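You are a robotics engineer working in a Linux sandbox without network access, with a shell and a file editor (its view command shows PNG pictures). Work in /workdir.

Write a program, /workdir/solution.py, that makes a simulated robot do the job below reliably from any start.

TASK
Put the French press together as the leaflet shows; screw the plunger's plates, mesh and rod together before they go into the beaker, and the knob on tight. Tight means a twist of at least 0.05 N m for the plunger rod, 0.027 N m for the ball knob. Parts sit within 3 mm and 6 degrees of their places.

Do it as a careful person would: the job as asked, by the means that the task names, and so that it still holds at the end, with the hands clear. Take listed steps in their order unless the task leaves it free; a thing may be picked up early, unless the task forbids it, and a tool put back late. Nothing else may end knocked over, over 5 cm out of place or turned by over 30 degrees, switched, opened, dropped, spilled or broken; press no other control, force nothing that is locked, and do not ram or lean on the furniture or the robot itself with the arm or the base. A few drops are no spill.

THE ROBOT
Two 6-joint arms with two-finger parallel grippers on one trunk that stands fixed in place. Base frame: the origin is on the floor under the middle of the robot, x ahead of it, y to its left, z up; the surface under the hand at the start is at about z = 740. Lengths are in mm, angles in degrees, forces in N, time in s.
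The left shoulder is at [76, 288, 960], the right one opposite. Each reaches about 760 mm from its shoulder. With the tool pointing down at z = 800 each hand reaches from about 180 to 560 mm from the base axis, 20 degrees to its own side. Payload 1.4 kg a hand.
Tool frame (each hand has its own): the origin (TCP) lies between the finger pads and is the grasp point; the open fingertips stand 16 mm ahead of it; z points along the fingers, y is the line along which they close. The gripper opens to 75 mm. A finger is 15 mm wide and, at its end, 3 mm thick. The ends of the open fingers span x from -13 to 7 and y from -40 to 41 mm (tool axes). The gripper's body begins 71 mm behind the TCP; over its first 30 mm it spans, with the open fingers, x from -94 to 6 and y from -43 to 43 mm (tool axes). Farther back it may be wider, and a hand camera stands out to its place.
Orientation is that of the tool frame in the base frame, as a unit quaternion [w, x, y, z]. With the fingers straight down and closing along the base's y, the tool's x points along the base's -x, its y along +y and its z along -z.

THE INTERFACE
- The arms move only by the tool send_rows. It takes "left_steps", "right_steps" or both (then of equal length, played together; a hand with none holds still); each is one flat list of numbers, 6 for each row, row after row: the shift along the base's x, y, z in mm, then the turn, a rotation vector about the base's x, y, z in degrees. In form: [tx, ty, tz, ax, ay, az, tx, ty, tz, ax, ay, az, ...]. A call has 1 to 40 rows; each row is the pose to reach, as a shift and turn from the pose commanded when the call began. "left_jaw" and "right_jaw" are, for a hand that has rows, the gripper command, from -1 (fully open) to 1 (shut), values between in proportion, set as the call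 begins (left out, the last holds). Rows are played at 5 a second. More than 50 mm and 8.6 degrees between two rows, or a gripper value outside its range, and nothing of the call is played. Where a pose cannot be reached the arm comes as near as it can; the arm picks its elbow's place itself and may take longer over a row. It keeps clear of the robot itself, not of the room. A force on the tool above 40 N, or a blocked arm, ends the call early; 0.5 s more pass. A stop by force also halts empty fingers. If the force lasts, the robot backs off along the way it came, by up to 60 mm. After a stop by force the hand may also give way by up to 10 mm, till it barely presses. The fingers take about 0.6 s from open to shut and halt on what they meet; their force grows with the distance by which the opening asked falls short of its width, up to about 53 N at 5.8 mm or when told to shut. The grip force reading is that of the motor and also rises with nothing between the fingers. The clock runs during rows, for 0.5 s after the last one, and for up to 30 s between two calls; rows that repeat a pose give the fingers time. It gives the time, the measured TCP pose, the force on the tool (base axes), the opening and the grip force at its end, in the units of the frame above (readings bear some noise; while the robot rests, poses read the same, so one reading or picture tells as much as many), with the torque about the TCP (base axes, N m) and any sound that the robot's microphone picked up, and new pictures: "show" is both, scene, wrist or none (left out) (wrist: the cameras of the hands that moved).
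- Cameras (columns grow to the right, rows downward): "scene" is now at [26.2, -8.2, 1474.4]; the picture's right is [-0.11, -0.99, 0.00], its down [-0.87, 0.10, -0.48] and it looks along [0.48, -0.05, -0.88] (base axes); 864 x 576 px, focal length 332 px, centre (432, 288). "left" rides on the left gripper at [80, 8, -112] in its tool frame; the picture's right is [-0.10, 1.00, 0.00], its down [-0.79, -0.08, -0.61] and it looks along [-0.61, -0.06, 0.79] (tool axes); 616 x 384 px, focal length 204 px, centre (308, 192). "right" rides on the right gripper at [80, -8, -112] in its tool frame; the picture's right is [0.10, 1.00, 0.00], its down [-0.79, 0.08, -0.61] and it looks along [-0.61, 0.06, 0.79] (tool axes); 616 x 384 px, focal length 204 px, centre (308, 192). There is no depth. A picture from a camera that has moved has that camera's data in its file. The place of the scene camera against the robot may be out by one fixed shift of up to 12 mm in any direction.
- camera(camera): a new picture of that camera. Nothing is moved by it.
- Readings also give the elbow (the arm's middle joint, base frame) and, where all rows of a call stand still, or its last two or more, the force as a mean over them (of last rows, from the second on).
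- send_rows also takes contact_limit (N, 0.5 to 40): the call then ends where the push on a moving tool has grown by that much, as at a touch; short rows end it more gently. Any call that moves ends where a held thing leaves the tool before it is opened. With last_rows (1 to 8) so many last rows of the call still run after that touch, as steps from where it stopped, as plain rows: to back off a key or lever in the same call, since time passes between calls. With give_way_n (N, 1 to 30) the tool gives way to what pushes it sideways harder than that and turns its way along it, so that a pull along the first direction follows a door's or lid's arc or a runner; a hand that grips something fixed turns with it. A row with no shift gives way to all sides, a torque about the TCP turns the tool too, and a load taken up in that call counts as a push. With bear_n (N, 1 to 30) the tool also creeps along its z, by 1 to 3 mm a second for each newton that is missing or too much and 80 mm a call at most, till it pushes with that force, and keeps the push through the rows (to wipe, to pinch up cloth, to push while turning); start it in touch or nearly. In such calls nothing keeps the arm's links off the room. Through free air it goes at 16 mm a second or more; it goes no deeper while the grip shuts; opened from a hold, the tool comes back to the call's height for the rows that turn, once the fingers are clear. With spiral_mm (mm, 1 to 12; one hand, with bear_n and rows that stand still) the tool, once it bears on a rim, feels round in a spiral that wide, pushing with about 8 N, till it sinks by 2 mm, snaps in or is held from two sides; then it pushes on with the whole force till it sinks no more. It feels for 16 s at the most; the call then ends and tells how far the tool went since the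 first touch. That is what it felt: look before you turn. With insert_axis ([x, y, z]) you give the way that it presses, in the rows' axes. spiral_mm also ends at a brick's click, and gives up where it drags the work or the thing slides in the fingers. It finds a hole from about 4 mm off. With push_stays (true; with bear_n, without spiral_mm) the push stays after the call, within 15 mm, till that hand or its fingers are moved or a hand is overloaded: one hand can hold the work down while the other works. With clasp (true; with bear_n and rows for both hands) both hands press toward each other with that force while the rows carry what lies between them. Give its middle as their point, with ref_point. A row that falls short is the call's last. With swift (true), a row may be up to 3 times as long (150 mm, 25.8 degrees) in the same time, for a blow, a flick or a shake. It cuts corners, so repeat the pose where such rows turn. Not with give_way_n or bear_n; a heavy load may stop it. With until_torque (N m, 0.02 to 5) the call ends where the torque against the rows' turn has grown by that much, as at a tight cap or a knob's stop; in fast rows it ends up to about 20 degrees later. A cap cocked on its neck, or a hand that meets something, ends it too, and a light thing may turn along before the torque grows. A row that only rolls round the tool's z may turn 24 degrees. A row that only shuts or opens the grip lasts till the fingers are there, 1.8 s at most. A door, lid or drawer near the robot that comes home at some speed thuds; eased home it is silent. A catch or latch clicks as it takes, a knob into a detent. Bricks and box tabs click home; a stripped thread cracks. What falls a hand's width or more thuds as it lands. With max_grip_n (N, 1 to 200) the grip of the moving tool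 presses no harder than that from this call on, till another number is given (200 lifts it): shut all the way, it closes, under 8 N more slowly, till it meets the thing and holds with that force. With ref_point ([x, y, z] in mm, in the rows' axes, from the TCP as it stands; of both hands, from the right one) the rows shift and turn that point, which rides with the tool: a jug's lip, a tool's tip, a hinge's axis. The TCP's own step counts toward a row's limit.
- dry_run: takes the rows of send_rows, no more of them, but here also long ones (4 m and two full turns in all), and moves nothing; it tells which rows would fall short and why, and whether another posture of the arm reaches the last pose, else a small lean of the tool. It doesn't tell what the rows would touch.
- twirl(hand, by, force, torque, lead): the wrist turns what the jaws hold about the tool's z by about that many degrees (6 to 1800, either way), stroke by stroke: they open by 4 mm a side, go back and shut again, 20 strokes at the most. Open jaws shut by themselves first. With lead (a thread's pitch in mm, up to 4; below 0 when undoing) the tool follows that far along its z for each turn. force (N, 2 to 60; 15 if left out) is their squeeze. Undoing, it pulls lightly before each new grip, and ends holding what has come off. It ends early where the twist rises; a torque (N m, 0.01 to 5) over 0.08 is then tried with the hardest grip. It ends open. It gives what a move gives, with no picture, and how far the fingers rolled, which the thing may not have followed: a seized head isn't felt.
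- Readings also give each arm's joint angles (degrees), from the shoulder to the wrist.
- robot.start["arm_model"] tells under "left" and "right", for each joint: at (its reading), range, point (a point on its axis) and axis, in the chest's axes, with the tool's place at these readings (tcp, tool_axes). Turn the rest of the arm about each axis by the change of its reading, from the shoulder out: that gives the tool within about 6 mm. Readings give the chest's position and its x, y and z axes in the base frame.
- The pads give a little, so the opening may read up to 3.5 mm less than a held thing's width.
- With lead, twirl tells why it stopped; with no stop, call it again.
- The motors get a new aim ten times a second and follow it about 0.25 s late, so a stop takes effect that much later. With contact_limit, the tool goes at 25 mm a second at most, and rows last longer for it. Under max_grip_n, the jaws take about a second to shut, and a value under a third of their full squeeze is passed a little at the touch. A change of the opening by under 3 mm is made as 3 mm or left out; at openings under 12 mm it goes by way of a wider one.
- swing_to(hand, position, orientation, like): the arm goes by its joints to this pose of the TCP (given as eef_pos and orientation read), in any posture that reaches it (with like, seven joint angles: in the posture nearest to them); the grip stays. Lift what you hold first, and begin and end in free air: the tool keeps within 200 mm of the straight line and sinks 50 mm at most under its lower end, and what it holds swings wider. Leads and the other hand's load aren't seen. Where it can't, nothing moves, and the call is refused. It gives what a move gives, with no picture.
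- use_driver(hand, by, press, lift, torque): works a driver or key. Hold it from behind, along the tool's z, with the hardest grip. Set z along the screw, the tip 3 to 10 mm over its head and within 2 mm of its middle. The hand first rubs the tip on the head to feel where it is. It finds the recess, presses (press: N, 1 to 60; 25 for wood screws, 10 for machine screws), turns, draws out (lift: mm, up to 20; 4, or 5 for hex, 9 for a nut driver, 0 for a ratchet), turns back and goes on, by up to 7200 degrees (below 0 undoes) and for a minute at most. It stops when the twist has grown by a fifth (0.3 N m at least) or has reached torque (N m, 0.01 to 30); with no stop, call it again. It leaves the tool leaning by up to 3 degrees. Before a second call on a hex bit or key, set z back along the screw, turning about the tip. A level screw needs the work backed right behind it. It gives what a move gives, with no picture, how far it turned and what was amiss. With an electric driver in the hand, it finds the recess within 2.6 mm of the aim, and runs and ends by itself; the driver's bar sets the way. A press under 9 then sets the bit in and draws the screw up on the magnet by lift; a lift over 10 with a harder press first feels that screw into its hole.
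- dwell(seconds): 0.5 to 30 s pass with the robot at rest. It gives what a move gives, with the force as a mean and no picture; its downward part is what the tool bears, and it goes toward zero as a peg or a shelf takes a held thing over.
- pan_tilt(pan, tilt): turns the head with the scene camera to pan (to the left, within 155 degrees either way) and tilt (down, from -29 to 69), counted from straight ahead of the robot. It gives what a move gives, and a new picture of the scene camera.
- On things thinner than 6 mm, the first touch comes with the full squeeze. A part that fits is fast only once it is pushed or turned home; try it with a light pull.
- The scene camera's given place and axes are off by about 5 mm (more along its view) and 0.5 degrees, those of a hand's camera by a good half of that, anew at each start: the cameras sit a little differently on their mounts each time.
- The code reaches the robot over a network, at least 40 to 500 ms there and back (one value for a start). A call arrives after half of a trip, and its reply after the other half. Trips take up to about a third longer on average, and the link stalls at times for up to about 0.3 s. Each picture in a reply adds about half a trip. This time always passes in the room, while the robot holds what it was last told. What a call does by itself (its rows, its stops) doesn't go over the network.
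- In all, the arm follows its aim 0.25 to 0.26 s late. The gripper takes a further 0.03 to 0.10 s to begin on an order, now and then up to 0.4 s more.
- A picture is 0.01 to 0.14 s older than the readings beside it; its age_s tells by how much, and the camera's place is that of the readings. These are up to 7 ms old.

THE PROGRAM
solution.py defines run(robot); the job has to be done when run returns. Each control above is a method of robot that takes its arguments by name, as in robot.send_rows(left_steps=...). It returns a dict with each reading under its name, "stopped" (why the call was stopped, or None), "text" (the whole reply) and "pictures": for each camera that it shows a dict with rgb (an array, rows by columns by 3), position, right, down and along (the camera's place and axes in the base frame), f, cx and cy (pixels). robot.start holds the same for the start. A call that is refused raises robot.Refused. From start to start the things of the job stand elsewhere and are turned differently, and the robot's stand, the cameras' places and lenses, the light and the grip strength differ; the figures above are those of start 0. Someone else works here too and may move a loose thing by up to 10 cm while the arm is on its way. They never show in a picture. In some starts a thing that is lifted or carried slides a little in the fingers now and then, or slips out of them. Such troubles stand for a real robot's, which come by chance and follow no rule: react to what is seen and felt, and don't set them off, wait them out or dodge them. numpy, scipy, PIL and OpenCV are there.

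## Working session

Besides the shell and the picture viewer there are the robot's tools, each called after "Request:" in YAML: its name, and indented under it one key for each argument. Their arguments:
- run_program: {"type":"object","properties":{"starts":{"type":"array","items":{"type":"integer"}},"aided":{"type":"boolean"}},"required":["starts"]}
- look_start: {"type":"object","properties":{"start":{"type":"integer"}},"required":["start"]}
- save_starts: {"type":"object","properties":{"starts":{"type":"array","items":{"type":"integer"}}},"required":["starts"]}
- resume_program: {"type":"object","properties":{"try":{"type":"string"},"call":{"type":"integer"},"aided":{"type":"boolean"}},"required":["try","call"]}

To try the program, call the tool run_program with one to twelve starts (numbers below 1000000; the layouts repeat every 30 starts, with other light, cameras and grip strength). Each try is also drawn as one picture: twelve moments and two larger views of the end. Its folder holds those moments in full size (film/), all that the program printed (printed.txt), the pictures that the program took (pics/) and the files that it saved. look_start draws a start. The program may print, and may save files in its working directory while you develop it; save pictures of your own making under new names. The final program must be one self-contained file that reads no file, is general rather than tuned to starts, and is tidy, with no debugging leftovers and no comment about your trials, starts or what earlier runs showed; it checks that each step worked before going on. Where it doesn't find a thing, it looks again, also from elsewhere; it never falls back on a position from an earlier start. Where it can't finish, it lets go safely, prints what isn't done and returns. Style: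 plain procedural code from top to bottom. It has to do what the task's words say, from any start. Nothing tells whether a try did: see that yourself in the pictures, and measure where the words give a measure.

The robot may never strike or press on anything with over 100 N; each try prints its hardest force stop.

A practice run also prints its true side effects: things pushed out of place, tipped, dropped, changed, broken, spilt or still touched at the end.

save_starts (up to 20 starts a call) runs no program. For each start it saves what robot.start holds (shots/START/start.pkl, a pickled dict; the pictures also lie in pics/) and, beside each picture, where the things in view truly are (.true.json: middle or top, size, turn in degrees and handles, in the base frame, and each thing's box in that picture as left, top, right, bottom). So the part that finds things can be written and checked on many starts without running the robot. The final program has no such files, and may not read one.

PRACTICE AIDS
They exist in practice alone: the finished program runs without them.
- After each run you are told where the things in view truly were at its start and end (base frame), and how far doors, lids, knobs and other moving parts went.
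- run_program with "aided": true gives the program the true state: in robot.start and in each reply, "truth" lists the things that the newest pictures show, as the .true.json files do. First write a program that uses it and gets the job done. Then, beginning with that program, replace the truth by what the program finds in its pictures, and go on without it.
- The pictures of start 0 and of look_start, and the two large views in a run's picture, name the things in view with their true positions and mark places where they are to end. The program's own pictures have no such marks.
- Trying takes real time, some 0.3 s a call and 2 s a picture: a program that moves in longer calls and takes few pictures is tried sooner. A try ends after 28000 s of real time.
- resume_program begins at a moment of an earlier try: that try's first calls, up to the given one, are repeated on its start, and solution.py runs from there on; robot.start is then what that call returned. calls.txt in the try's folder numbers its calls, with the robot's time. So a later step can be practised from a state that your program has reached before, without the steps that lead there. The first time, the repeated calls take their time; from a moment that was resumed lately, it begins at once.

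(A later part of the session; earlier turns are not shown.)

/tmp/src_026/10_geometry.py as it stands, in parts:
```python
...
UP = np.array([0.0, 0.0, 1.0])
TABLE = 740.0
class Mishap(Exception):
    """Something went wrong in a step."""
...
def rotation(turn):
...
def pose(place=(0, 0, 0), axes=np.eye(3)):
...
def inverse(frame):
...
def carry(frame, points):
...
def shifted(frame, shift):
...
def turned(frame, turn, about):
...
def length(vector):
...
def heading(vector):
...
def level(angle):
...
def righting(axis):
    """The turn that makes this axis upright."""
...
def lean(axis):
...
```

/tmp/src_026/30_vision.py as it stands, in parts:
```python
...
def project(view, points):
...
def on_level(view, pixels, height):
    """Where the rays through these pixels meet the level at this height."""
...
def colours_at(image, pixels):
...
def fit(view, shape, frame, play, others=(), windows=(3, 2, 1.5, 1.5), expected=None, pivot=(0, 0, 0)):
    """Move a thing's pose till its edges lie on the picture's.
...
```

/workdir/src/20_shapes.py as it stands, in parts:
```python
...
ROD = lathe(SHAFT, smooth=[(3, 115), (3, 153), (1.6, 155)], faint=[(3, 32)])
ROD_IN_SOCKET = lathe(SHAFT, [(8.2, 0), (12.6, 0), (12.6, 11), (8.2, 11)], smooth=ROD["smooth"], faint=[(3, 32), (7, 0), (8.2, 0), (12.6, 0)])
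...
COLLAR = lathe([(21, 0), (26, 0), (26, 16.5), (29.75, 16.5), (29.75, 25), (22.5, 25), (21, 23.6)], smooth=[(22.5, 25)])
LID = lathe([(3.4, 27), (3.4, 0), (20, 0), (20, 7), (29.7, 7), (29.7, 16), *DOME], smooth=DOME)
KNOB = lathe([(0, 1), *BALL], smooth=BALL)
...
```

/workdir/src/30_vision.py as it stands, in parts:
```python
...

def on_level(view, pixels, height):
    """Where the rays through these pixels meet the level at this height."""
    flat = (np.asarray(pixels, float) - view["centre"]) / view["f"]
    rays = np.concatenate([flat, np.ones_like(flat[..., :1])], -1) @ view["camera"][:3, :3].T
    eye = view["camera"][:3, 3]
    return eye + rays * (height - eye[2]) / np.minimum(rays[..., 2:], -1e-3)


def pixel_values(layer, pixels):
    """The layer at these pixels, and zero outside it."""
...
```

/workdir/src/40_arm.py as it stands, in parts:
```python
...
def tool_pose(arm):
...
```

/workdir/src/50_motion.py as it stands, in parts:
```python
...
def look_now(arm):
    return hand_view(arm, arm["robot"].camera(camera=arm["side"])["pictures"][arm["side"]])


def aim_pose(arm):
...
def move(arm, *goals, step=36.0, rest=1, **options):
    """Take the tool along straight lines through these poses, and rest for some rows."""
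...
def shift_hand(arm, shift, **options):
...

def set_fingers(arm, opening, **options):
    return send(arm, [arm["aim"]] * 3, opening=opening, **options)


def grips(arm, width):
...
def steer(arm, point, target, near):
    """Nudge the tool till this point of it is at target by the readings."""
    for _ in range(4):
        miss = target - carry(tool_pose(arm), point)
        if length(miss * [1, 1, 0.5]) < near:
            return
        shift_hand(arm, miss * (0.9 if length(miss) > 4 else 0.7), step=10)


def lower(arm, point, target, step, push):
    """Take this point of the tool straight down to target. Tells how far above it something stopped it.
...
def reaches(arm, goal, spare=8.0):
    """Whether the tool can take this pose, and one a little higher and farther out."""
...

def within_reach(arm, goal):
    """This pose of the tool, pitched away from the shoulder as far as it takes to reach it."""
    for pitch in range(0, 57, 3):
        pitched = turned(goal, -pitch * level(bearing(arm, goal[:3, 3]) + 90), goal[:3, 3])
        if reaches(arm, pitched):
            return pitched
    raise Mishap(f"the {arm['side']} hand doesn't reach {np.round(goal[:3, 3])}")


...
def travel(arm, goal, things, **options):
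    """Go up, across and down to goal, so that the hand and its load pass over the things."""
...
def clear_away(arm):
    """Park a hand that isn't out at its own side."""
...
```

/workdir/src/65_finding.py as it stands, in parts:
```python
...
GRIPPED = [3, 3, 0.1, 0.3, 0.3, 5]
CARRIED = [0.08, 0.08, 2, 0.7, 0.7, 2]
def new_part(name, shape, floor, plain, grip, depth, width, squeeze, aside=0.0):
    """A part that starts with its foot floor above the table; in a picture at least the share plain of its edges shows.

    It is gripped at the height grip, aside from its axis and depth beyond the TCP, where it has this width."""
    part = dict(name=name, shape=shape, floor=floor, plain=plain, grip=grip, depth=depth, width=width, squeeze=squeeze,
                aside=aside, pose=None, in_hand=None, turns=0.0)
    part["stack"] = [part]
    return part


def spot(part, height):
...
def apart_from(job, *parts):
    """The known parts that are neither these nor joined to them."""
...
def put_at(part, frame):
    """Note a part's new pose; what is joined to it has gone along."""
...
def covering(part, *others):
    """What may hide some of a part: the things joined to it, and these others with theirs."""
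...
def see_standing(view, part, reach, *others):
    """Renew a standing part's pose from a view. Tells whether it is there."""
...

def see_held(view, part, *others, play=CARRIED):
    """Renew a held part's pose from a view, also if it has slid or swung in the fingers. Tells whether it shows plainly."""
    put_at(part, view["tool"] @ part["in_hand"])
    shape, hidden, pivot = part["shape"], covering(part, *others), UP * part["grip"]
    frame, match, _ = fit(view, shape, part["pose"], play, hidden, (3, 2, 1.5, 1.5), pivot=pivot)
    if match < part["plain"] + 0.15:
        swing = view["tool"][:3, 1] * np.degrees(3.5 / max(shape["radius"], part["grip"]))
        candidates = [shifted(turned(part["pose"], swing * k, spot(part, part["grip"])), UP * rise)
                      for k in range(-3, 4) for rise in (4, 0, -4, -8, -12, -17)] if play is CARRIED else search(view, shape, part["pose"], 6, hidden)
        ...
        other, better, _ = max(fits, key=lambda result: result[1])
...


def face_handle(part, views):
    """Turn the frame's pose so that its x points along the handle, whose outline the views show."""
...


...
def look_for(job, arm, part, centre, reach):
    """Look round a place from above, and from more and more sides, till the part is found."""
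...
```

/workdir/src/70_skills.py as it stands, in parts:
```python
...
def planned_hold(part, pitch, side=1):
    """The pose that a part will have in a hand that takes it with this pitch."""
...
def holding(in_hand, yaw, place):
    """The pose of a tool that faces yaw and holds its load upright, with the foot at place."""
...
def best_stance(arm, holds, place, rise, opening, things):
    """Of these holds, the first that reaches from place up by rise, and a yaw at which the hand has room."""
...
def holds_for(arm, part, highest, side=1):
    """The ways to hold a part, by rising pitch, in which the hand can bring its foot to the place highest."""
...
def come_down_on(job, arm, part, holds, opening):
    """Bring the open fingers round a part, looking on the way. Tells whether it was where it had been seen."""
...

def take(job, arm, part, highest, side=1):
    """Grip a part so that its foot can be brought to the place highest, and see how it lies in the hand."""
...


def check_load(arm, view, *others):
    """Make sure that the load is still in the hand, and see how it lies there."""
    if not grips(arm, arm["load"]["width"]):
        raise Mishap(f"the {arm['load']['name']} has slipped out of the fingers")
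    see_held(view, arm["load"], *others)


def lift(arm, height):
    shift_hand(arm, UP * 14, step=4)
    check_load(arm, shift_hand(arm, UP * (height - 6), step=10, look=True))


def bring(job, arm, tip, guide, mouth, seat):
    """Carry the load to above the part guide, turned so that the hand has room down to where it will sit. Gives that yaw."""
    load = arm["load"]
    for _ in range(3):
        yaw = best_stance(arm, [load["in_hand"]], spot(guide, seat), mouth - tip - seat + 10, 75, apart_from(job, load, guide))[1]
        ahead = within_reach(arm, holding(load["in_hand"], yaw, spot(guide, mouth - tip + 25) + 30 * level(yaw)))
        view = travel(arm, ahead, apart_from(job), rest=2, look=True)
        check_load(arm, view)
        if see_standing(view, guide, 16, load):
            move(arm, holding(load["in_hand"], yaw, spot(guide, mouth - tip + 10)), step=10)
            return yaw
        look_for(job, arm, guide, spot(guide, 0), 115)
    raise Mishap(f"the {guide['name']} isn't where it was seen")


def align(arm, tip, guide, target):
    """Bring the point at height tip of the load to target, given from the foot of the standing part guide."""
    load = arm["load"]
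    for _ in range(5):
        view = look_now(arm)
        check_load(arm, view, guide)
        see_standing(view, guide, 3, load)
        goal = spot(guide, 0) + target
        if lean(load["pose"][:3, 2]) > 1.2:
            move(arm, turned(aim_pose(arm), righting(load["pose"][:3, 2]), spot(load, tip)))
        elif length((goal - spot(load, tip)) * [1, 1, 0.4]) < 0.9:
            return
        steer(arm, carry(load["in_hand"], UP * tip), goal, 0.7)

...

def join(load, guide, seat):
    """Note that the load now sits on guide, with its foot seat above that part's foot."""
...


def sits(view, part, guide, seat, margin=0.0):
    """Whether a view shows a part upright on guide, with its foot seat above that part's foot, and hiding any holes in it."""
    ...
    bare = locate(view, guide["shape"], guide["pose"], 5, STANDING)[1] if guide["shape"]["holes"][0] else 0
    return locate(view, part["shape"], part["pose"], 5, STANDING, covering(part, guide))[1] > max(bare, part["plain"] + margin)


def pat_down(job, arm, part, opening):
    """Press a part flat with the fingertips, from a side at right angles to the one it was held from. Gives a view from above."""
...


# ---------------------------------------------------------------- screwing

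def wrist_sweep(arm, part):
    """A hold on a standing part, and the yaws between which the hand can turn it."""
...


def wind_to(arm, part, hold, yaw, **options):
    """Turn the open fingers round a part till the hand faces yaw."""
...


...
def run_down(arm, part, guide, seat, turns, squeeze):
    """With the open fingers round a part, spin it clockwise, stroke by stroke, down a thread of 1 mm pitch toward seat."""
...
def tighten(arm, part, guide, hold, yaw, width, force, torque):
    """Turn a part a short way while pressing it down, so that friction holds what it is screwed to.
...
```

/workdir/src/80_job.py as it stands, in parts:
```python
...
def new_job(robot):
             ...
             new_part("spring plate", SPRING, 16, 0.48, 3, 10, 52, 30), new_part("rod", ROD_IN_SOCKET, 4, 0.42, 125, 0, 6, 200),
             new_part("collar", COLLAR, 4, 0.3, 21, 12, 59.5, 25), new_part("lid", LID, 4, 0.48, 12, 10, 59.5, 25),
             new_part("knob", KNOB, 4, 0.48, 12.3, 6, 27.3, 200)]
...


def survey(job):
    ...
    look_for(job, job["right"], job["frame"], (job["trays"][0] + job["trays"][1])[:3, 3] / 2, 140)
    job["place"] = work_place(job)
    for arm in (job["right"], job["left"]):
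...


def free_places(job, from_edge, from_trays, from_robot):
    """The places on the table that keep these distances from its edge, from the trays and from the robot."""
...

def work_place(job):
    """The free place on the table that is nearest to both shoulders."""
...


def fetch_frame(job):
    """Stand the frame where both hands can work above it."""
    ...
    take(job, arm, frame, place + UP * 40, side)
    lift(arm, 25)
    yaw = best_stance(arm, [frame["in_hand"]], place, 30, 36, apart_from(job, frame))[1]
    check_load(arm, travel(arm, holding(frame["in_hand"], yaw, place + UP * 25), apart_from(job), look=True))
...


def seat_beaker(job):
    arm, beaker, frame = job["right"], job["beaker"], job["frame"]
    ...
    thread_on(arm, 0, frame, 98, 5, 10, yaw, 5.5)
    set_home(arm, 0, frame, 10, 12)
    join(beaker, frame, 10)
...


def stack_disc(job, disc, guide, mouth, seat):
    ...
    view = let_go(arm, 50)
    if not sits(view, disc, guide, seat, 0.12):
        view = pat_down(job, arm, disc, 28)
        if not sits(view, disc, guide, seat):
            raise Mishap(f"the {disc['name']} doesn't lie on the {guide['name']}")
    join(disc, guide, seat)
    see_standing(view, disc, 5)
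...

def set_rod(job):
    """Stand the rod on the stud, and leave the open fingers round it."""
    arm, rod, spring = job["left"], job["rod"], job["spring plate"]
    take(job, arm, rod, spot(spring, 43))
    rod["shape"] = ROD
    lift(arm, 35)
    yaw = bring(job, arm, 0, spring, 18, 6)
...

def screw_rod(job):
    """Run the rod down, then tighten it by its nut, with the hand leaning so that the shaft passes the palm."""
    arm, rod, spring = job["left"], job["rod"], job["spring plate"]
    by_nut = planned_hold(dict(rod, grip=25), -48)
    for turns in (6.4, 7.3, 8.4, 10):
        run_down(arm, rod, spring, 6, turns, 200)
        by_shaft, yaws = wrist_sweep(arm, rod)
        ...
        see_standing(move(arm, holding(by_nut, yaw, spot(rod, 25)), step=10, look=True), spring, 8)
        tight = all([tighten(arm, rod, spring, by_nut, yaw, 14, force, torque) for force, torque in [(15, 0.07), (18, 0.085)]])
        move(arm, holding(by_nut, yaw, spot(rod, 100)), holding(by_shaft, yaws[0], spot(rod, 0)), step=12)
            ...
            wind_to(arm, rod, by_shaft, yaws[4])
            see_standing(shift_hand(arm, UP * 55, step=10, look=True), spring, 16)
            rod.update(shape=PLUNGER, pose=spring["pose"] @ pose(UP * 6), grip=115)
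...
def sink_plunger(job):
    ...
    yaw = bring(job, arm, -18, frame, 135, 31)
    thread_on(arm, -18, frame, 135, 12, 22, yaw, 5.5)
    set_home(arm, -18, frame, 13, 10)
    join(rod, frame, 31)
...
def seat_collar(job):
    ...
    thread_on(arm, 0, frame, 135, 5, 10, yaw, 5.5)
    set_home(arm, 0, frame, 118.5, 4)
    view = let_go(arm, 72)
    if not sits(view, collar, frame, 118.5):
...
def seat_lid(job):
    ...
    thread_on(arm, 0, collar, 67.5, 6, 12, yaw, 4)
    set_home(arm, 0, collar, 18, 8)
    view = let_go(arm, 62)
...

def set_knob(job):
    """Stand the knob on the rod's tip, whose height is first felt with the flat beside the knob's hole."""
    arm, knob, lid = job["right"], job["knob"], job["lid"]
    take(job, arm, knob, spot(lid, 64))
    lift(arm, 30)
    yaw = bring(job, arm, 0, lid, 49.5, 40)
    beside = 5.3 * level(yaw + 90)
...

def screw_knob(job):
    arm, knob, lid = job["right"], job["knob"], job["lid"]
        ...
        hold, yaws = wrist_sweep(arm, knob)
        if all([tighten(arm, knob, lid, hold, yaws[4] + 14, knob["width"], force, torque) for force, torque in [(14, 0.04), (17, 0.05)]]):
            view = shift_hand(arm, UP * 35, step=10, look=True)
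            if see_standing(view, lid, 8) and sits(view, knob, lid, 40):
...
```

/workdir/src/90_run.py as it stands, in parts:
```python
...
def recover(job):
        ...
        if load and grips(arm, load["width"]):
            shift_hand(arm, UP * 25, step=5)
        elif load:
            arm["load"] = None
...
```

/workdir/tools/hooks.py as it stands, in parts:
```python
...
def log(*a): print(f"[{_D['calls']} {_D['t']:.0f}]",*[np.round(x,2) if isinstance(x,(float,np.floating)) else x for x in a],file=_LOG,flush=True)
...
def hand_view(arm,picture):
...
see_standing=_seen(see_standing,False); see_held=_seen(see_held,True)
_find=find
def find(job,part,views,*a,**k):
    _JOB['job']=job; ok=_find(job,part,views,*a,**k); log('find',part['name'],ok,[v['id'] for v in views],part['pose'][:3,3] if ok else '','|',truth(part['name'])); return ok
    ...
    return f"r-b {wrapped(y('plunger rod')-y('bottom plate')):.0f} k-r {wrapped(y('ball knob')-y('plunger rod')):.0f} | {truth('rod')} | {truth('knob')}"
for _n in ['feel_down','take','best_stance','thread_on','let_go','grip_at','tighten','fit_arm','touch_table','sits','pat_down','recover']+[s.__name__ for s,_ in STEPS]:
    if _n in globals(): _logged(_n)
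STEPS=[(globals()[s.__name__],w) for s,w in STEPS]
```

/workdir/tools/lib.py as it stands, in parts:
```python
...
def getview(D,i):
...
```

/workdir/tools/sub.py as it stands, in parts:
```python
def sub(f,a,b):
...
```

```bash
cd /workdir; cp -r src /tmp/src_027; cat > /tmp/e1.py <<'E'
exec(open('tools/sub.py').read())
sub('src/30_vision.py','''def on_level(view, pixels, height):
    """Where the rays through these pixels meet the level at this height."""
    flat = (np.asarray(pixels, float) - view["centre"]) / view["f"]
    rays = np.concatenate([flat, np.ones_like(flat[..., :1])], -1) @ view["camera"][:3, :3].T
    eye = view["camera"][:3, 3]
    return eye + rays * (height - eye[2]) / np.minimum(rays[..., 2:], -1e-3)


''','')
sub('src/50_motion.py','''    return hand_view(arm, arm["robot"].camera(camera=arm["side"])["pictures"][arm["side"]])
''','''    view = hand_view(arm, arm["robot"].camera(camera=arm["side"])["pictures"][arm["side"]])
    arm["joints"] = view["joints"]
    return view
''')
sub('src/50_motion.py','''def set_fingers(''','''def raise_hand(arm, height, **options):
    return move(arm, within_reach(arm, shifted(aim_pose(arm), UP * height), 0), step=10, **options)


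def sag(arm):
    """How far the tool is below its aim; less than nothing where it presses on something."""
    return (aim_pose(arm) - tool_pose(arm))[2, 3]


def set_fingers(''')
sub('src/50_motion.py','''        shift_hand(arm, miss * (0.9 if length(miss) > 4 else 0.7), step=10)
''','''        miss[2] = max(miss[2], -7 - sag(arm))
        shift_hand(arm, miss * (0.9 if length(miss) > 4 else 0.7), step=10)
''')
sub('src/50_motion.py','def within_reach(arm, goal):','def within_reach(arm, goal, spare=8.0):')
sub('src/50_motion.py','        if reaches(arm, pitched):','        if reaches(arm, pitched, spare):')

s=open('src/65_finding.py').read()
a=s.index('def see_held('); b=s.index('def face_handle(')
s=s[:a]+'''def hold_at(part, in_hand):
    """Note how a part has come to lie in the hand."""
    part["in_hand"] = part["as_gripped"] = in_hand


def see_held(view, part, *others, play=CARRIED):
    """Renew a held part's pose from a view. Tells whether it shows plainly."""
    put_at(part, view["tool"] @ part["in_hand"])
    frame, match, _ = fit(view, part["shape"], part["pose"], play, covering(part, *others),
                          expected=view["tool"] @ part["as_gripped"], pivot=UP * part["grip"])
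    if match > part["plain"]:
        put_at(part, frame)
        part["in_hand"] = inverse(view["tool"]) @ frame
    return match > part["plain"]


def rod_top(view, frame):
    """The height on the rod's axis at which its dark end shows against the bright table; None against a dark ground."""
    heights = np.arange(159.0, 130, -0.5)
    shade = colours_at(view["image"], project(view, carry(frame, heights[:, None] * UP))).mean(1)
    dark = np.flatnonzero(shade < 0.55 * shade[0])
    return heights[dark[0]] if len(dark) and shade[0] > 70 else None


def see_slide(view, part, *others):
    """Note it where a view shows plainly that a held part has slid down or swung in the fingers."""
    frame, shape, hidden = view["tool"] @ part["in_hand"], part["shape"], covering(part, *others)
    if part["name"] == "rod":
        top = rod_top(view, frame)
        if top is not None and top < 152.5:
            hold_at(part, part["in_hand"] @ pose(UP * (top - 155.5)))
        return
    _, match, count = fit(view, shape, frame, CARRIED, hidden, pivot=UP * part["grip"])
    if match < part["plain"] + 0.15:
        swing = view["tool"][:3, 1] * np.degrees(3.5 / max(shape["radius"], part["grip"]))
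        fits = [fit(view, shape, shifted(turned(frame, swing * k, carry(frame, UP * part["grip"])), -UP * drop), CARRIED, hidden,
                    (3, 2, 1.5), pivot=UP * part["grip"])
                for k in ([0] if shape is KNOB else range(-3, 4)) for drop in (0, 4, 8, 12, 16)]
        other, better, _ = max(fits, key=lambda result: result[1] * (result[2] > 0.7 * count))
        if better > max(match, part["plain"]) + 0.15:
            hold_at(part, inverse(view["tool"]) @ other)


'''+s[b:]
s=s.replace('aside=aside, pose=None, in_hand=None, turns=0.0)','aside=aside, pose=None, turns=0.0)')
open('src/65_finding.py','w').write(s)

s=open('src/70_skills.py').read()
a=s.index('def take('); b=s.index('def join(')
s=s[:a]+'''def check_load(arm, view, *others):
    """Make sure that the load, which hangs free, is still in the hand, and see how it lies there."""
    load = arm["load"]
    if not grips(arm, load["width"]):
        raise Mishap(f"the {load['name']} has slipped out of the fingers")
    see_slide(view, load, *others)
    see_held(view, load, *others)


def take(job, arm, part, highest, side=1):
    """Grip and lift a part so that its foot can be brought to the place highest, unless the hand has it already."""
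    opening = min(75, part["width"] + 32)
    for _ in range(4):
        if arm["load"] is part:
            return
        if come_down_on(job, arm, part, holds_for(arm, part, highest, side), opening):
            view = set_fingers(arm, 0, max_grip_n=part["squeeze"], look=True)
            if grips(arm, part["width"]):
                arm["load"], arm["way_back"] = part, []
                part["shape"] = ROD if part["shape"] is ROD_IN_SOCKET else part["shape"]
                hold_at(part, inverse(view["tool"]) @ part["pose"])
                see_held(view, part, play=GRIPPED)
                hold_at(part, part["in_hand"])
                shift_hand(arm, UP * 14, step=4)
                check_load(arm, shift_hand(arm, UP * 26, step=10, look=True))
                return
            set_fingers(arm, opening)
        raise_hand(arm, 25)
        look_for(job, arm, part, spot(part, 0), 115)
    raise Mishap(f"the {part['name']} can't be gripped")


def bring(job, arm, tip, guide, mouth, seat):
    """Carry the load to above the part guide, turned so that the hand has room down to where it will sit. Gives that yaw."""
    load = arm["load"]
    for _ in range(3):
        yaw = best_stance(arm, [load["in_hand"]], spot(guide, seat), mouth - tip - seat + 10, 75, apart_from(job, load, guide))[1]
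        ahead = within_reach(arm, holding(load["in_hand"], yaw, spot(guide, mouth - tip + 25) + 30 * level(yaw)))
        view = travel(arm, ahead, apart_from(job), rest=2, look=True)
        check_load(arm, view)
        if see_standing(view, guide, 16, load):
            arm["way_back"] = [holding(load["in_hand"], yaw, spot(guide, mouth - tip + 11))]
            move(arm, *arm["way_back"], step=10)
            return yaw
        look_for(job, arm, guide, spot(guide, 0), 115)
    raise Mishap(f"the {guide['name']} isn't where it was seen")


def align(arm, tip, guide, target):
    """Bring the point at height tip of the load to target, given from the foot of the standing part guide."""
    load = arm["load"]
    for _ in range(5):
        view = look_now(arm)
        check_load(arm, view, guide)
        see_standing(view, guide, 3, load)
        goal = spot(guide, 0) + target
        if lean(load["pose"][:3, 2]) > 1.2:
            move(arm, turned(aim_pose(arm), righting(load["pose"][:3, 2]), spot(load, tip)))
        elif length((goal - spot(load, tip)) * [1, 1, 0.3]) < 0.9:
            return
        steer(arm, carry(load["in_hand"], UP * tip), goal, 0.6)


def feel_down(arm, tip, guide, target, step, push):
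    """Lower the load's point at height tip toward target. Gives the height that it gets to; both count from guide's foot."""
    return target[2] + lower(arm, carry(arm["load"]["in_hand"], UP * tip), spot(guide, 0) + target, step, push)


def thread_on(arm, tip, guide, mouth, least, most, yaw, push):
    """Lower the load's point at height tip through the mouth of guide, by least to most. Tells how deep it went.

    Where it catches, it is tried at the likeliest place beside that is left."""
    load, line = arm["load"], np.arange(-4.8, 4.9, 0.3)
    ahead, left = (cells.ravel() for cells in np.meshgrid(line, line))
    places = np.outer(ahead, level(yaw)) + np.outer(left, level(yaw + 90))
    chance, height = np.exp(-0.5 * (ahead / 2) ** 2 - 0.5 * (left / 1.4) ** 2), mouth + 5
    for _ in range(16):
        beside = places[chance.argmax()]
        align(arm, tip, guide, beside + UP * height)
        depth = mouth - feel_down(arm, tip, guide, beside + UP * (mouth - most), 2.5, push)
        if depth > least and grips(arm, load["width"]):
            return depth
        view = look_now(arm)
        see_held(view, load, guide)
        see_standing(view, guide, 3, load)
        misses = np.linalg.norm((places + spot(guide, 0) - spot(load, tip))[:, :2], axis=1)
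        chance *= 1 - 0.9 * np.exp(-(misses / 1.3) ** 4)
        if depth < -3:
            sight = carry(load["in_hand"], UP * tip) - (arm["mount"] @ arm["given_mount"])[:3, 3]
            hold_at(load, shifted(load["in_hand"], sight * min(-depth - 1, 5) / abs(sight @ load["in_hand"][:3, 2])))
        height = mouth + 5 - max(depth, 0)
        shift_hand(arm, UP * (push + 4), step=5)
    raise Mishap(f"the {load['name']} doesn't go onto the {guide['name']}")


def set_home(arm, tip, guide, seat, step, slack):
    """Lower the load till its point at height tip rests seat above the foot of guide. Tells how much higher it was felt."""
    for beside in [0 * UP] + [1.5 * level(angle) for angle in (0, 180, 90, 270, 45, 225, 135, 315)]:
        if feel_down(arm, tip, guide, beside + UP * (seat + 12), step, 6) < seat + 14:
            excess = feel_down(arm, tip, guide, beside + UP * (seat - 8), 3, 5.5) - seat
            if excess < slack:
                return excess
        shift_hand(arm, UP * 10, step=5)
    raise Mishap(f"the {arm['load']['name']} doesn't go home")


def let_go(arm, rise):
    """Take the push off, open the fingers and rise. Gives a view from there."""
    shift_hand(arm, UP * max(0.0, -sag(arm) - 2))
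    set_fingers(arm, min(75, arm["load"]["width"] + 16))
    arm["load"] = None
    return raise_hand(arm, rise, rest=2, look=True)


def put_down(job, arm, place):
    """Stand the load on the table. Tells whether it is seen there."""
    load = arm["load"]
    lowest = min(load["stack"], key=lambda part: part["pose"][2, 3])
    place = place + UP * length(spot(load, 0) - spot(lowest, 0))
    yaw = best_stance(arm, [load["in_hand"]], place, 30, load["width"] + 16, apart_from(job, load))[1]
    check_load(arm, travel(arm, holding(load["in_hand"], yaw, place + UP * 28), apart_from(job), look=True))
    move(arm, holding(load["in_hand"], yaw, place + UP * 12), step=8)
    lower(arm, load["in_hand"][:3, 3], place - UP * 10, 3, 4)
    put_at(load, pose(place, rotation(UP * heading((tool_pose(arm) @ load["in_hand"])[:2, 0]))))
    return see_standing(let_go(arm, 55), load, 12)


'''+s[b:]
a=s.index('def pat_down('); b=s.index('# ---------------------------------------------------------------- screwing')
s=s[:a]+s[b:]
s=s.replace('''def wrist_sweep(''','''def stand_on_thread(job, arm, guide, mouth, play):
    """Stand the load on a thread, into which it sinks by play, and leave the open fingers round it.

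    The thread's tip, mouth above the foot of guide, is first felt with the flat beside the load's hole."""
    load = arm["load"]
    yaw = bring(job, arm, 0, guide, mouth, mouth - play - 6)
    for side in (90, -90, 0, 180):
        beside = 5.2 * level(yaw + side)
        align(arm, 0, guide, beside + UP * (mouth + 7))
        felt = feel_down(arm, 0, guide, beside + UP * (mouth - 7), 2, 3)
        move(arm, *arm["way_back"], step=5)
        if felt > mouth - 5:
            if thread_on(arm, 0, guide, felt, 0.55 * play, play + 5, yaw, 3.5) < play + 3.5:
                join(load, guide, mouth - play)
                let_go(arm, 0)
                return
            break
    raise Mishap(f"the {load['name']} doesn't meet its thread")


def wrist_sweep(''')
open('src/70_skills.py','w').write(s)

s=open('src/80_job.py').read()
s=s.replace('new_part("collar", COLLAR, 4, 0.3, 21, 12, 59.5, 25), new_part("lid", LID, 4, 0.48, 12, 10, 59.5, 25)','new_part("collar", COLLAR, 4, 0.3, 21, 14, 59.5, 25), new_part("lid", LID, 4, 0.48, 12, 14, 59.5, 25)')
a=s.index('    lift(arm, 25)\n'); b=s.index('def seat_beaker(')
s=s[:a]+'''    if not put_down(job, arm, place):
        look_for(job, arm, frame, place, 60)


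'''+s[b:]
import re
s=re.sub(r'    lift\(arm, \d+\)\n','',s)
s=s.replace('set_home(arm, 0, frame, 10, 12)','set_home(arm, 0, frame, 10, 12, 8)')
s=s.replace('''    if not sits(view, disc, guide, seat, 0.12):
        view = pat_down(job, arm, disc, 28)
        if not sits(view, disc, guide, seat):
            raise Mishap(f"the {disc['name']} doesn't lie on the {guide['name']}")
''','''    if not sits(view, disc, guide, seat):
        raise Mishap(f"the {disc['name']} doesn't lie on the {guide['name']}")
''')
a=s.index('def set_rod('); b=s.index('def screw_rod(')
s=s[:a]+'''def set_rod(job):
    take(job, job["left"], job["rod"], spot(job["spring plate"], 43))
    stand_on_thread(job, job["left"], job["spring plate"], 18, 6)


'''+s[b:]
s=s.replace('[(15, 0.07), (18, 0.085)]','[(15, 0.09), (18, 0.12), (18, 0.13)]')
s=s.replace('see_standing(shift_hand(arm, UP * 55, step=10, look=True), spring, 16)','see_standing(raise_hand(arm, 55, look=True), spring, 16)')
s=s.replace('''    thread_on(arm, -18, frame, 135, 12, 22, yaw, 5.5)
    set_home(arm, -18, frame, 13, 10)''','''    thread_on(arm, -18, frame, 135, 17, 24, yaw, 4.5)
    set_home(arm, -18, frame, 13, 10, 10)''')
s=s.replace('''    set_home(arm, 0, frame, 118.5, 4)
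''','''    excess = set_home(arm, 0, frame, 118.5, 4, 9)
    put_at(frame, shifted(frame["pose"], UP * np.clip(excess - 0.5, -2, 3.5)))
''')
s=s.replace('set_home(arm, 0, collar, 18, 8)','set_home(arm, 0, collar, 18, 8, 4.5)')
a=s.index('def set_knob('); b=s.index('def screw_knob(')
s=s[:a]+'''def set_knob(job):
    take(job, job["right"], job["knob"], spot(job["lid"], 64))
    stand_on_thread(job, job["right"], job["lid"], 49.5, 3.5)


'''+s[b:]
s=s.replace('''    for turns in (6.4, 7.3, 8.4, 10):
        run_down(arm, knob''','''    for turns in (6.9, 8, 9, 10):
        run_down(arm, knob''')
s=s.replace('''        if all([tighten(arm, knob, lid, hold, yaws[4] + 14, knob["width"], force, torque) for force, torque in [(14, 0.04), (17, 0.05)]]):
            view = shift_hand(arm, UP * 35, step=10, look=True)''','''        tight = [tighten(arm, knob, lid, hold, yaws[4] + 14, knob["width"], force, torque) for force, torque in [(15, 0.09), (20, 0.1), (20, 0.04)]]
        if tight[-1]:
            view = raise_hand(arm, 35, look=True)''')
open('src/80_job.py','w').write(s)

sub('src/70_skills.py','def sits(view, part, guide, seat, margin=0.0):','def sits(view, part, guide, seat):')
sub('src/70_skills.py','max(bare, part["plain"] + margin)','max(bare, part["plain"])')
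s=open('src/90_run.py').read()
s=s.replace('''            shift_hand(arm, UP * 25, step=5)
''','''            move(arm, *arm["way_back"], shifted(aim_pose(arm), 0 * UP) if not arm["way_back"] else arm["way_back"][0], step=6)
''')
open('src/90_run.py','w').write(s)
E
python3 /tmp/e1.py; cat tools/sub.py; cat tools/names.py | head -20
```

```text
def sub(f,a,b):
    f='/workdir/'+f; s=open(f).read(); assert s.count(a)==1,(f,a,s.count(a)); open(f,'w').write(s.replace(a,b))
# crude check for undefined global names in solution.py
import ast,builtins,symtable
src=open('/workdir/solution.py').read(); top=symtable.symtable(src,'s','exec'); G={s.get_name() for s in top.get_symbols() if s.is_assigned() or s.is_imported() or s.is_namespace()}
used=set()
def walk(t):
    for s in t.get_symbols():
        if s.is_global() and s.is_referenced():
            used.add(s.get_name())
            if s.get_name() not in G and not hasattr(builtins,s.get_name()): print('undefined',s.get_name(),'in',t.get_name())
        elif t is not top and s.is_local() and not s.is_referenced() and not s.get_name().startswith(('_','.')) and not any(s.get_name() in [q.get_name() for q in c.get_symbols()] for c in t.get_children()): print('unused',s.get_name(),'in',t.get_name())
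    for c in t.get_children(): walk(c)
walk(top); print('unused globals',G-used-{s.get_name() for s in top.get_symbols() if s.is_referenced()})
```

```bash
cd /workdir; cat > src/90_run.py <<'E'


def recover(job):
    """After a mishap: take the hands back out of the work, and look for what has slipped out."""
    for arm in (job["left"], job["right"]):
        load = arm["load"]
        if load and grips(arm, load["width"]):
            while arm["way_back"]:
                move(arm, arm["way_back"].pop(), step=6)
            continue
        arm["load"] = None
        if load:
            put_at(load, pose([*carry(tool_pose(arm), load["in_hand"][:3, 3])[:2], TABLE + load["floor"]]))
        set_fingers(arm, 75)
        if load:
            look_for(job, arm, load, spot(load, 0), 115)
        clear_away(arm)


def give_up(job):
    """Stand what the hands hold on the table, and take them clear."""
    for arm in (job["left"], job["right"]):
        if arm["load"]:
            put_down(job, arm, work_place(job, arm["load"], [arm]))
        clear_away(arm)


def succeeds(job, action):
    try:
        action(job)
        return True
    except (Mishap, job["robot"].Refused) as trouble:
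        print(trouble)
        return False


def run(robot):
    job = new_job(robot)
    for number, (step, _) in enumerate(STEPS):
        for _ in range(4):
            if succeeds(job, step):
                break
            succeeds(job, recover)
        else:
            succeeds(job, give_up)
            print("Not done:", "; ".join(words for _, words in STEPS[number:]))
            return
    succeeds(job, give_up)
    print("The French press is together.")
E
cat > /tmp/e2.py <<'E'
exec(open('tools/sub.py').read())
s=open('src/90_run.py').read().replace('give_up','finish'); open('src/90_run.py','w').write(s)
s=open('src/80_job.py').read()
a=s.index('def work_place('); b=s.index('def fetch_frame(')
s=s[:a]+'''def work_place(job, part, arms):
    """The free place on the table for a part that is nearest to the shoulders of these arms."""
    places = free_places(job, 80, 58, 300)
    distances = np.max([np.linalg.norm((places - arm["shoulder"])[:, :2], axis=1) - 17 * arm["sign"] for arm in arms], axis=0)
    for other in apart_from(job, part):
        gaps = np.linalg.norm((places - spot(other, 0))[:, :2], axis=1) - other["shape"]["radius"]
        distances += 20 * np.maximum(95 - gaps, 0)
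    return places[distances.argmin()]


'''+s[b:]
s=s.replace('job["place"] = work_place(job)','job["place"] = work_place(job, job["frame"], [job["left"], job["right"]])')
s=s.replace('''    by_nut = planned_hold(dict(rod, grip=25), -48)
''','''    by_nut = planned_hold(dict(rod, grip=25), -48)
    get_round(job, arm, rod)
''')
s=s.replace('''    for turns in (6.9, 8, 9, 10):''','''    get_round(job, arm, knob)
    for turns in (6.9, 8, 9, 10):''')
open('src/80_job.py','w').write(s)
sub('src/70_skills.py','''def wind_to(''','''def get_round(job, arm, part):
    """Bring the open fingers round a part that is to be screwed, unless they are there."""
    for _ in range(4):
        if length(tool_pose(arm)[:3, 3] - spot(part, part["grip"])) < 20:
            return
        if not come_down_on(job, arm, part, [wrist_sweep(arm, part)[0]], part["width"] + 30):
            raise_hand(arm, 25)
            look_for(job, arm, part, spot(part, 0), 115)
    raise Mishap(f"the fingers don't get round the {part['name']}")


def wind_to(''')
sub('tools/hooks.py',"'sits','pat_down','recover']","'sits','set_home','put_down','recover']")
sub('tools/hooks.py','''_find=find
''','''_see_slide=see_slide
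def see_slide(view,part,*a):
    b=part['in_hand']; _see_slide(view,part,*a)
    if part['in_hand'] is not b: log('  v%s SLIDE'%view.get('id'),part['name'],b[:3,3],part['in_hand'][:3,3],part['in_hand'][:2,2]*57.3)
_find=find
''')
E
python3 /tmp/e2.py; python3 tools/build.py; python3 tools/names.py; grep -n "in_hand\"\] =\|pose\"\]\[" src/*.py | cut -c1-150
cat > /tmp/t.py <<'E'
exec(open('/workdir/tools/lib.py').read())
for run in sorted(glob.glob('/workdir/runs/027*')):
    D=pickle.load(open(run+'/dev.pkl','rb')); prev=-9; out=[]
    for i,e in enumerate(D['views']):
        for n,fr,held,m,c,ok in e['fits']:
            if held and n=='plunger rod':
                if i-prev>3: first=inverse(e['tool'])@fr; k=0; out.append('|')
                prev=i; k+=1
                if k<6: v=getview(D,i); out.append(rod_top(v,v['tool']@first))
    print(run[-2:],*out)
E
python3 /tmp/t.py
```

```text
unused radius in arc
unused middle in arc
unused play in locate
unused across in fit_mount
unused along in fit_mount
unused start in send
unused opening in travel
unused part in travel
unused middle in calibrate
unused parts in apart_from
unused swing in see_slide
unused others in find
unused part in holds_for
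unused side in holds_for
unused part in wind_to
unused hold in wind_to
unused sunk in run_down
unused force in tighten
unused scene in survey
unused hold in screw_knob
unused yaws in screw_knob
undefined STEPS in run
unused globals {'sink_plunger', 'seat_beaker', 'seat_collar', 'set_knob', 'survey', 'screw_knob', 'stack_spring_plate', 'seat_lid', 'run', 'fetch_frame', 'set_rod', 'screw_rod', 'stack_mesh'}
src/65_finding.py:58:    part["in_hand"] = part["as_gripped"] = in_hand
src/65_finding.py:68:        part["in_hand"] = inverse(view["tool"]) @ frame
src/65_finding.py:103:    frames = [pose(part["pose"][:3, 3], rotation(UP * angle)) for angle in range(0, 360, 4)]
src/65_finding.py:118:    floor = TABLE + part["floor"] if part["pose"] is None else part["pose"][2, 3]
src/70_skills.py:115:        if lean(load["pose"][:3, 2]) > 1.2:
src/70_skills.py:116:            move(arm, turned(aim_pose(arm), righting(load["pose"][:3, 2]), spot(load, tip)))
src/70_skills.py:176:    lowest = min(load["stack"], key=lambda part: part["pose"][2, 3])
src/70_skills.py:188:    put_at(load, pose(spot(guide, seat), rotation(UP * heading(load["pose"][:2, 0]))))
src/70_skills.py:196:    put_at(part, pose(spot(guide, seat), rotation(UP * heading(part["pose"][:2, 0]))))
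src/70_skills.py:270:        part["pose"][2, 3] = max(part["pose"][2, 3] - (yaws[0] - yaws[-1]) / 360, spot(guide, seat)[2])
src/70_skills.py:278:    path, spin = [arm["aim"]], heading(guide["pose"][:2, 0])
src/70_skills.py:289:        tight = abs(wrapped(heading(guide["pose"][:2, 0]) - spin, 360 / holes)) > 8
src/80_job.py:72:    side = 1 if frame["pose"][:3, 0] @ level(bearing(arm, spot(frame, 0)) + 90) < 0 else -1
t0 | 156.0 156.0 156.0 156.0 156.0 | 155.5 155.5 None 155.5 155.5
11 | 156.5 None 157.0 157.0 157.0 | 155.5 155.5 155.5 155.0 155.5
12 | 158.0 158.0 158.0 158.0 158.0 | 156.5 156.5 None 155.5 155.5
16 | 157.0 151.5 151.5 151.5 151.0
18
22 | 155.5 155.5 155.5 155.5 155.5 | 156.0 156.0 156.0 156.0 156.0
27 | 154.5 154.5 154.5 154.5 154.5 | 154.5 154.0 None 153.5 154.5
28 | 156.0 156.0 156.0 156.0 156.0 | 155.0 155.0 155.0 155.0 155.0
t3 | 155.5 155.5 155.5 155.5 155.5 | 153.5 153.5 None None None
t4 | 156.0 156.0 156.0 156.0 156.0 | 153.5 153.5 154.0 154.0 154.0
t5 | 155.0 155.0 155.0 155.0 155.0
t9 | 154.5 154.5 154.5 154.5 154.5
```

```bash
cd /workdir; cat > /tmp/e3.py <<'E'
exec(open('tools/sub.py').read())
old=open('/tmp/src_027/90_run.py').read(); head=old[:old.index('def recover')]
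s=open('src/90_run.py').read(); open('src/90_run.py','w').write(head+s.lstrip('\n'))
sub('src/70_skills.py','''                part["shape"] = ROD if part["shape"] is ROD_IN_SOCKET else part["shape"]
''','')
sub('src/70_skills.py','''                hold_at(part, part["in_hand"])
''','''                hold_at(part, part["in_hand"])
                if part["name"] == "rod":
                    part.update(top=rod_top(view, part["pose"]) or 155.0, shape=ROD if part["shape"] is ROD_IN_SOCKET else part["shape"])
''')
sub('src/65_finding.py','''        if top is not None and top < 152.5:
            hold_at(part, part["in_hand"] @ pose(UP * (top - 155.5)))''','''        if top is not None and top < part["top"] - 2:
            hold_at(part, part["in_hand"] @ pose(UP * (top - part["top"])))''')
sub('src/65_finding.py','heights = np.arange(159.0, 130, -0.5)','heights = np.arange(160.0, 130, -0.5)')
E
python3 /tmp/e3.py; python3 tools/build.py; python3 tools/names.py | grep -v "^unused [a-z_]* in"; python3 tools/build.py tools/hooks.py
```

```text
unused globals {'run'}
```

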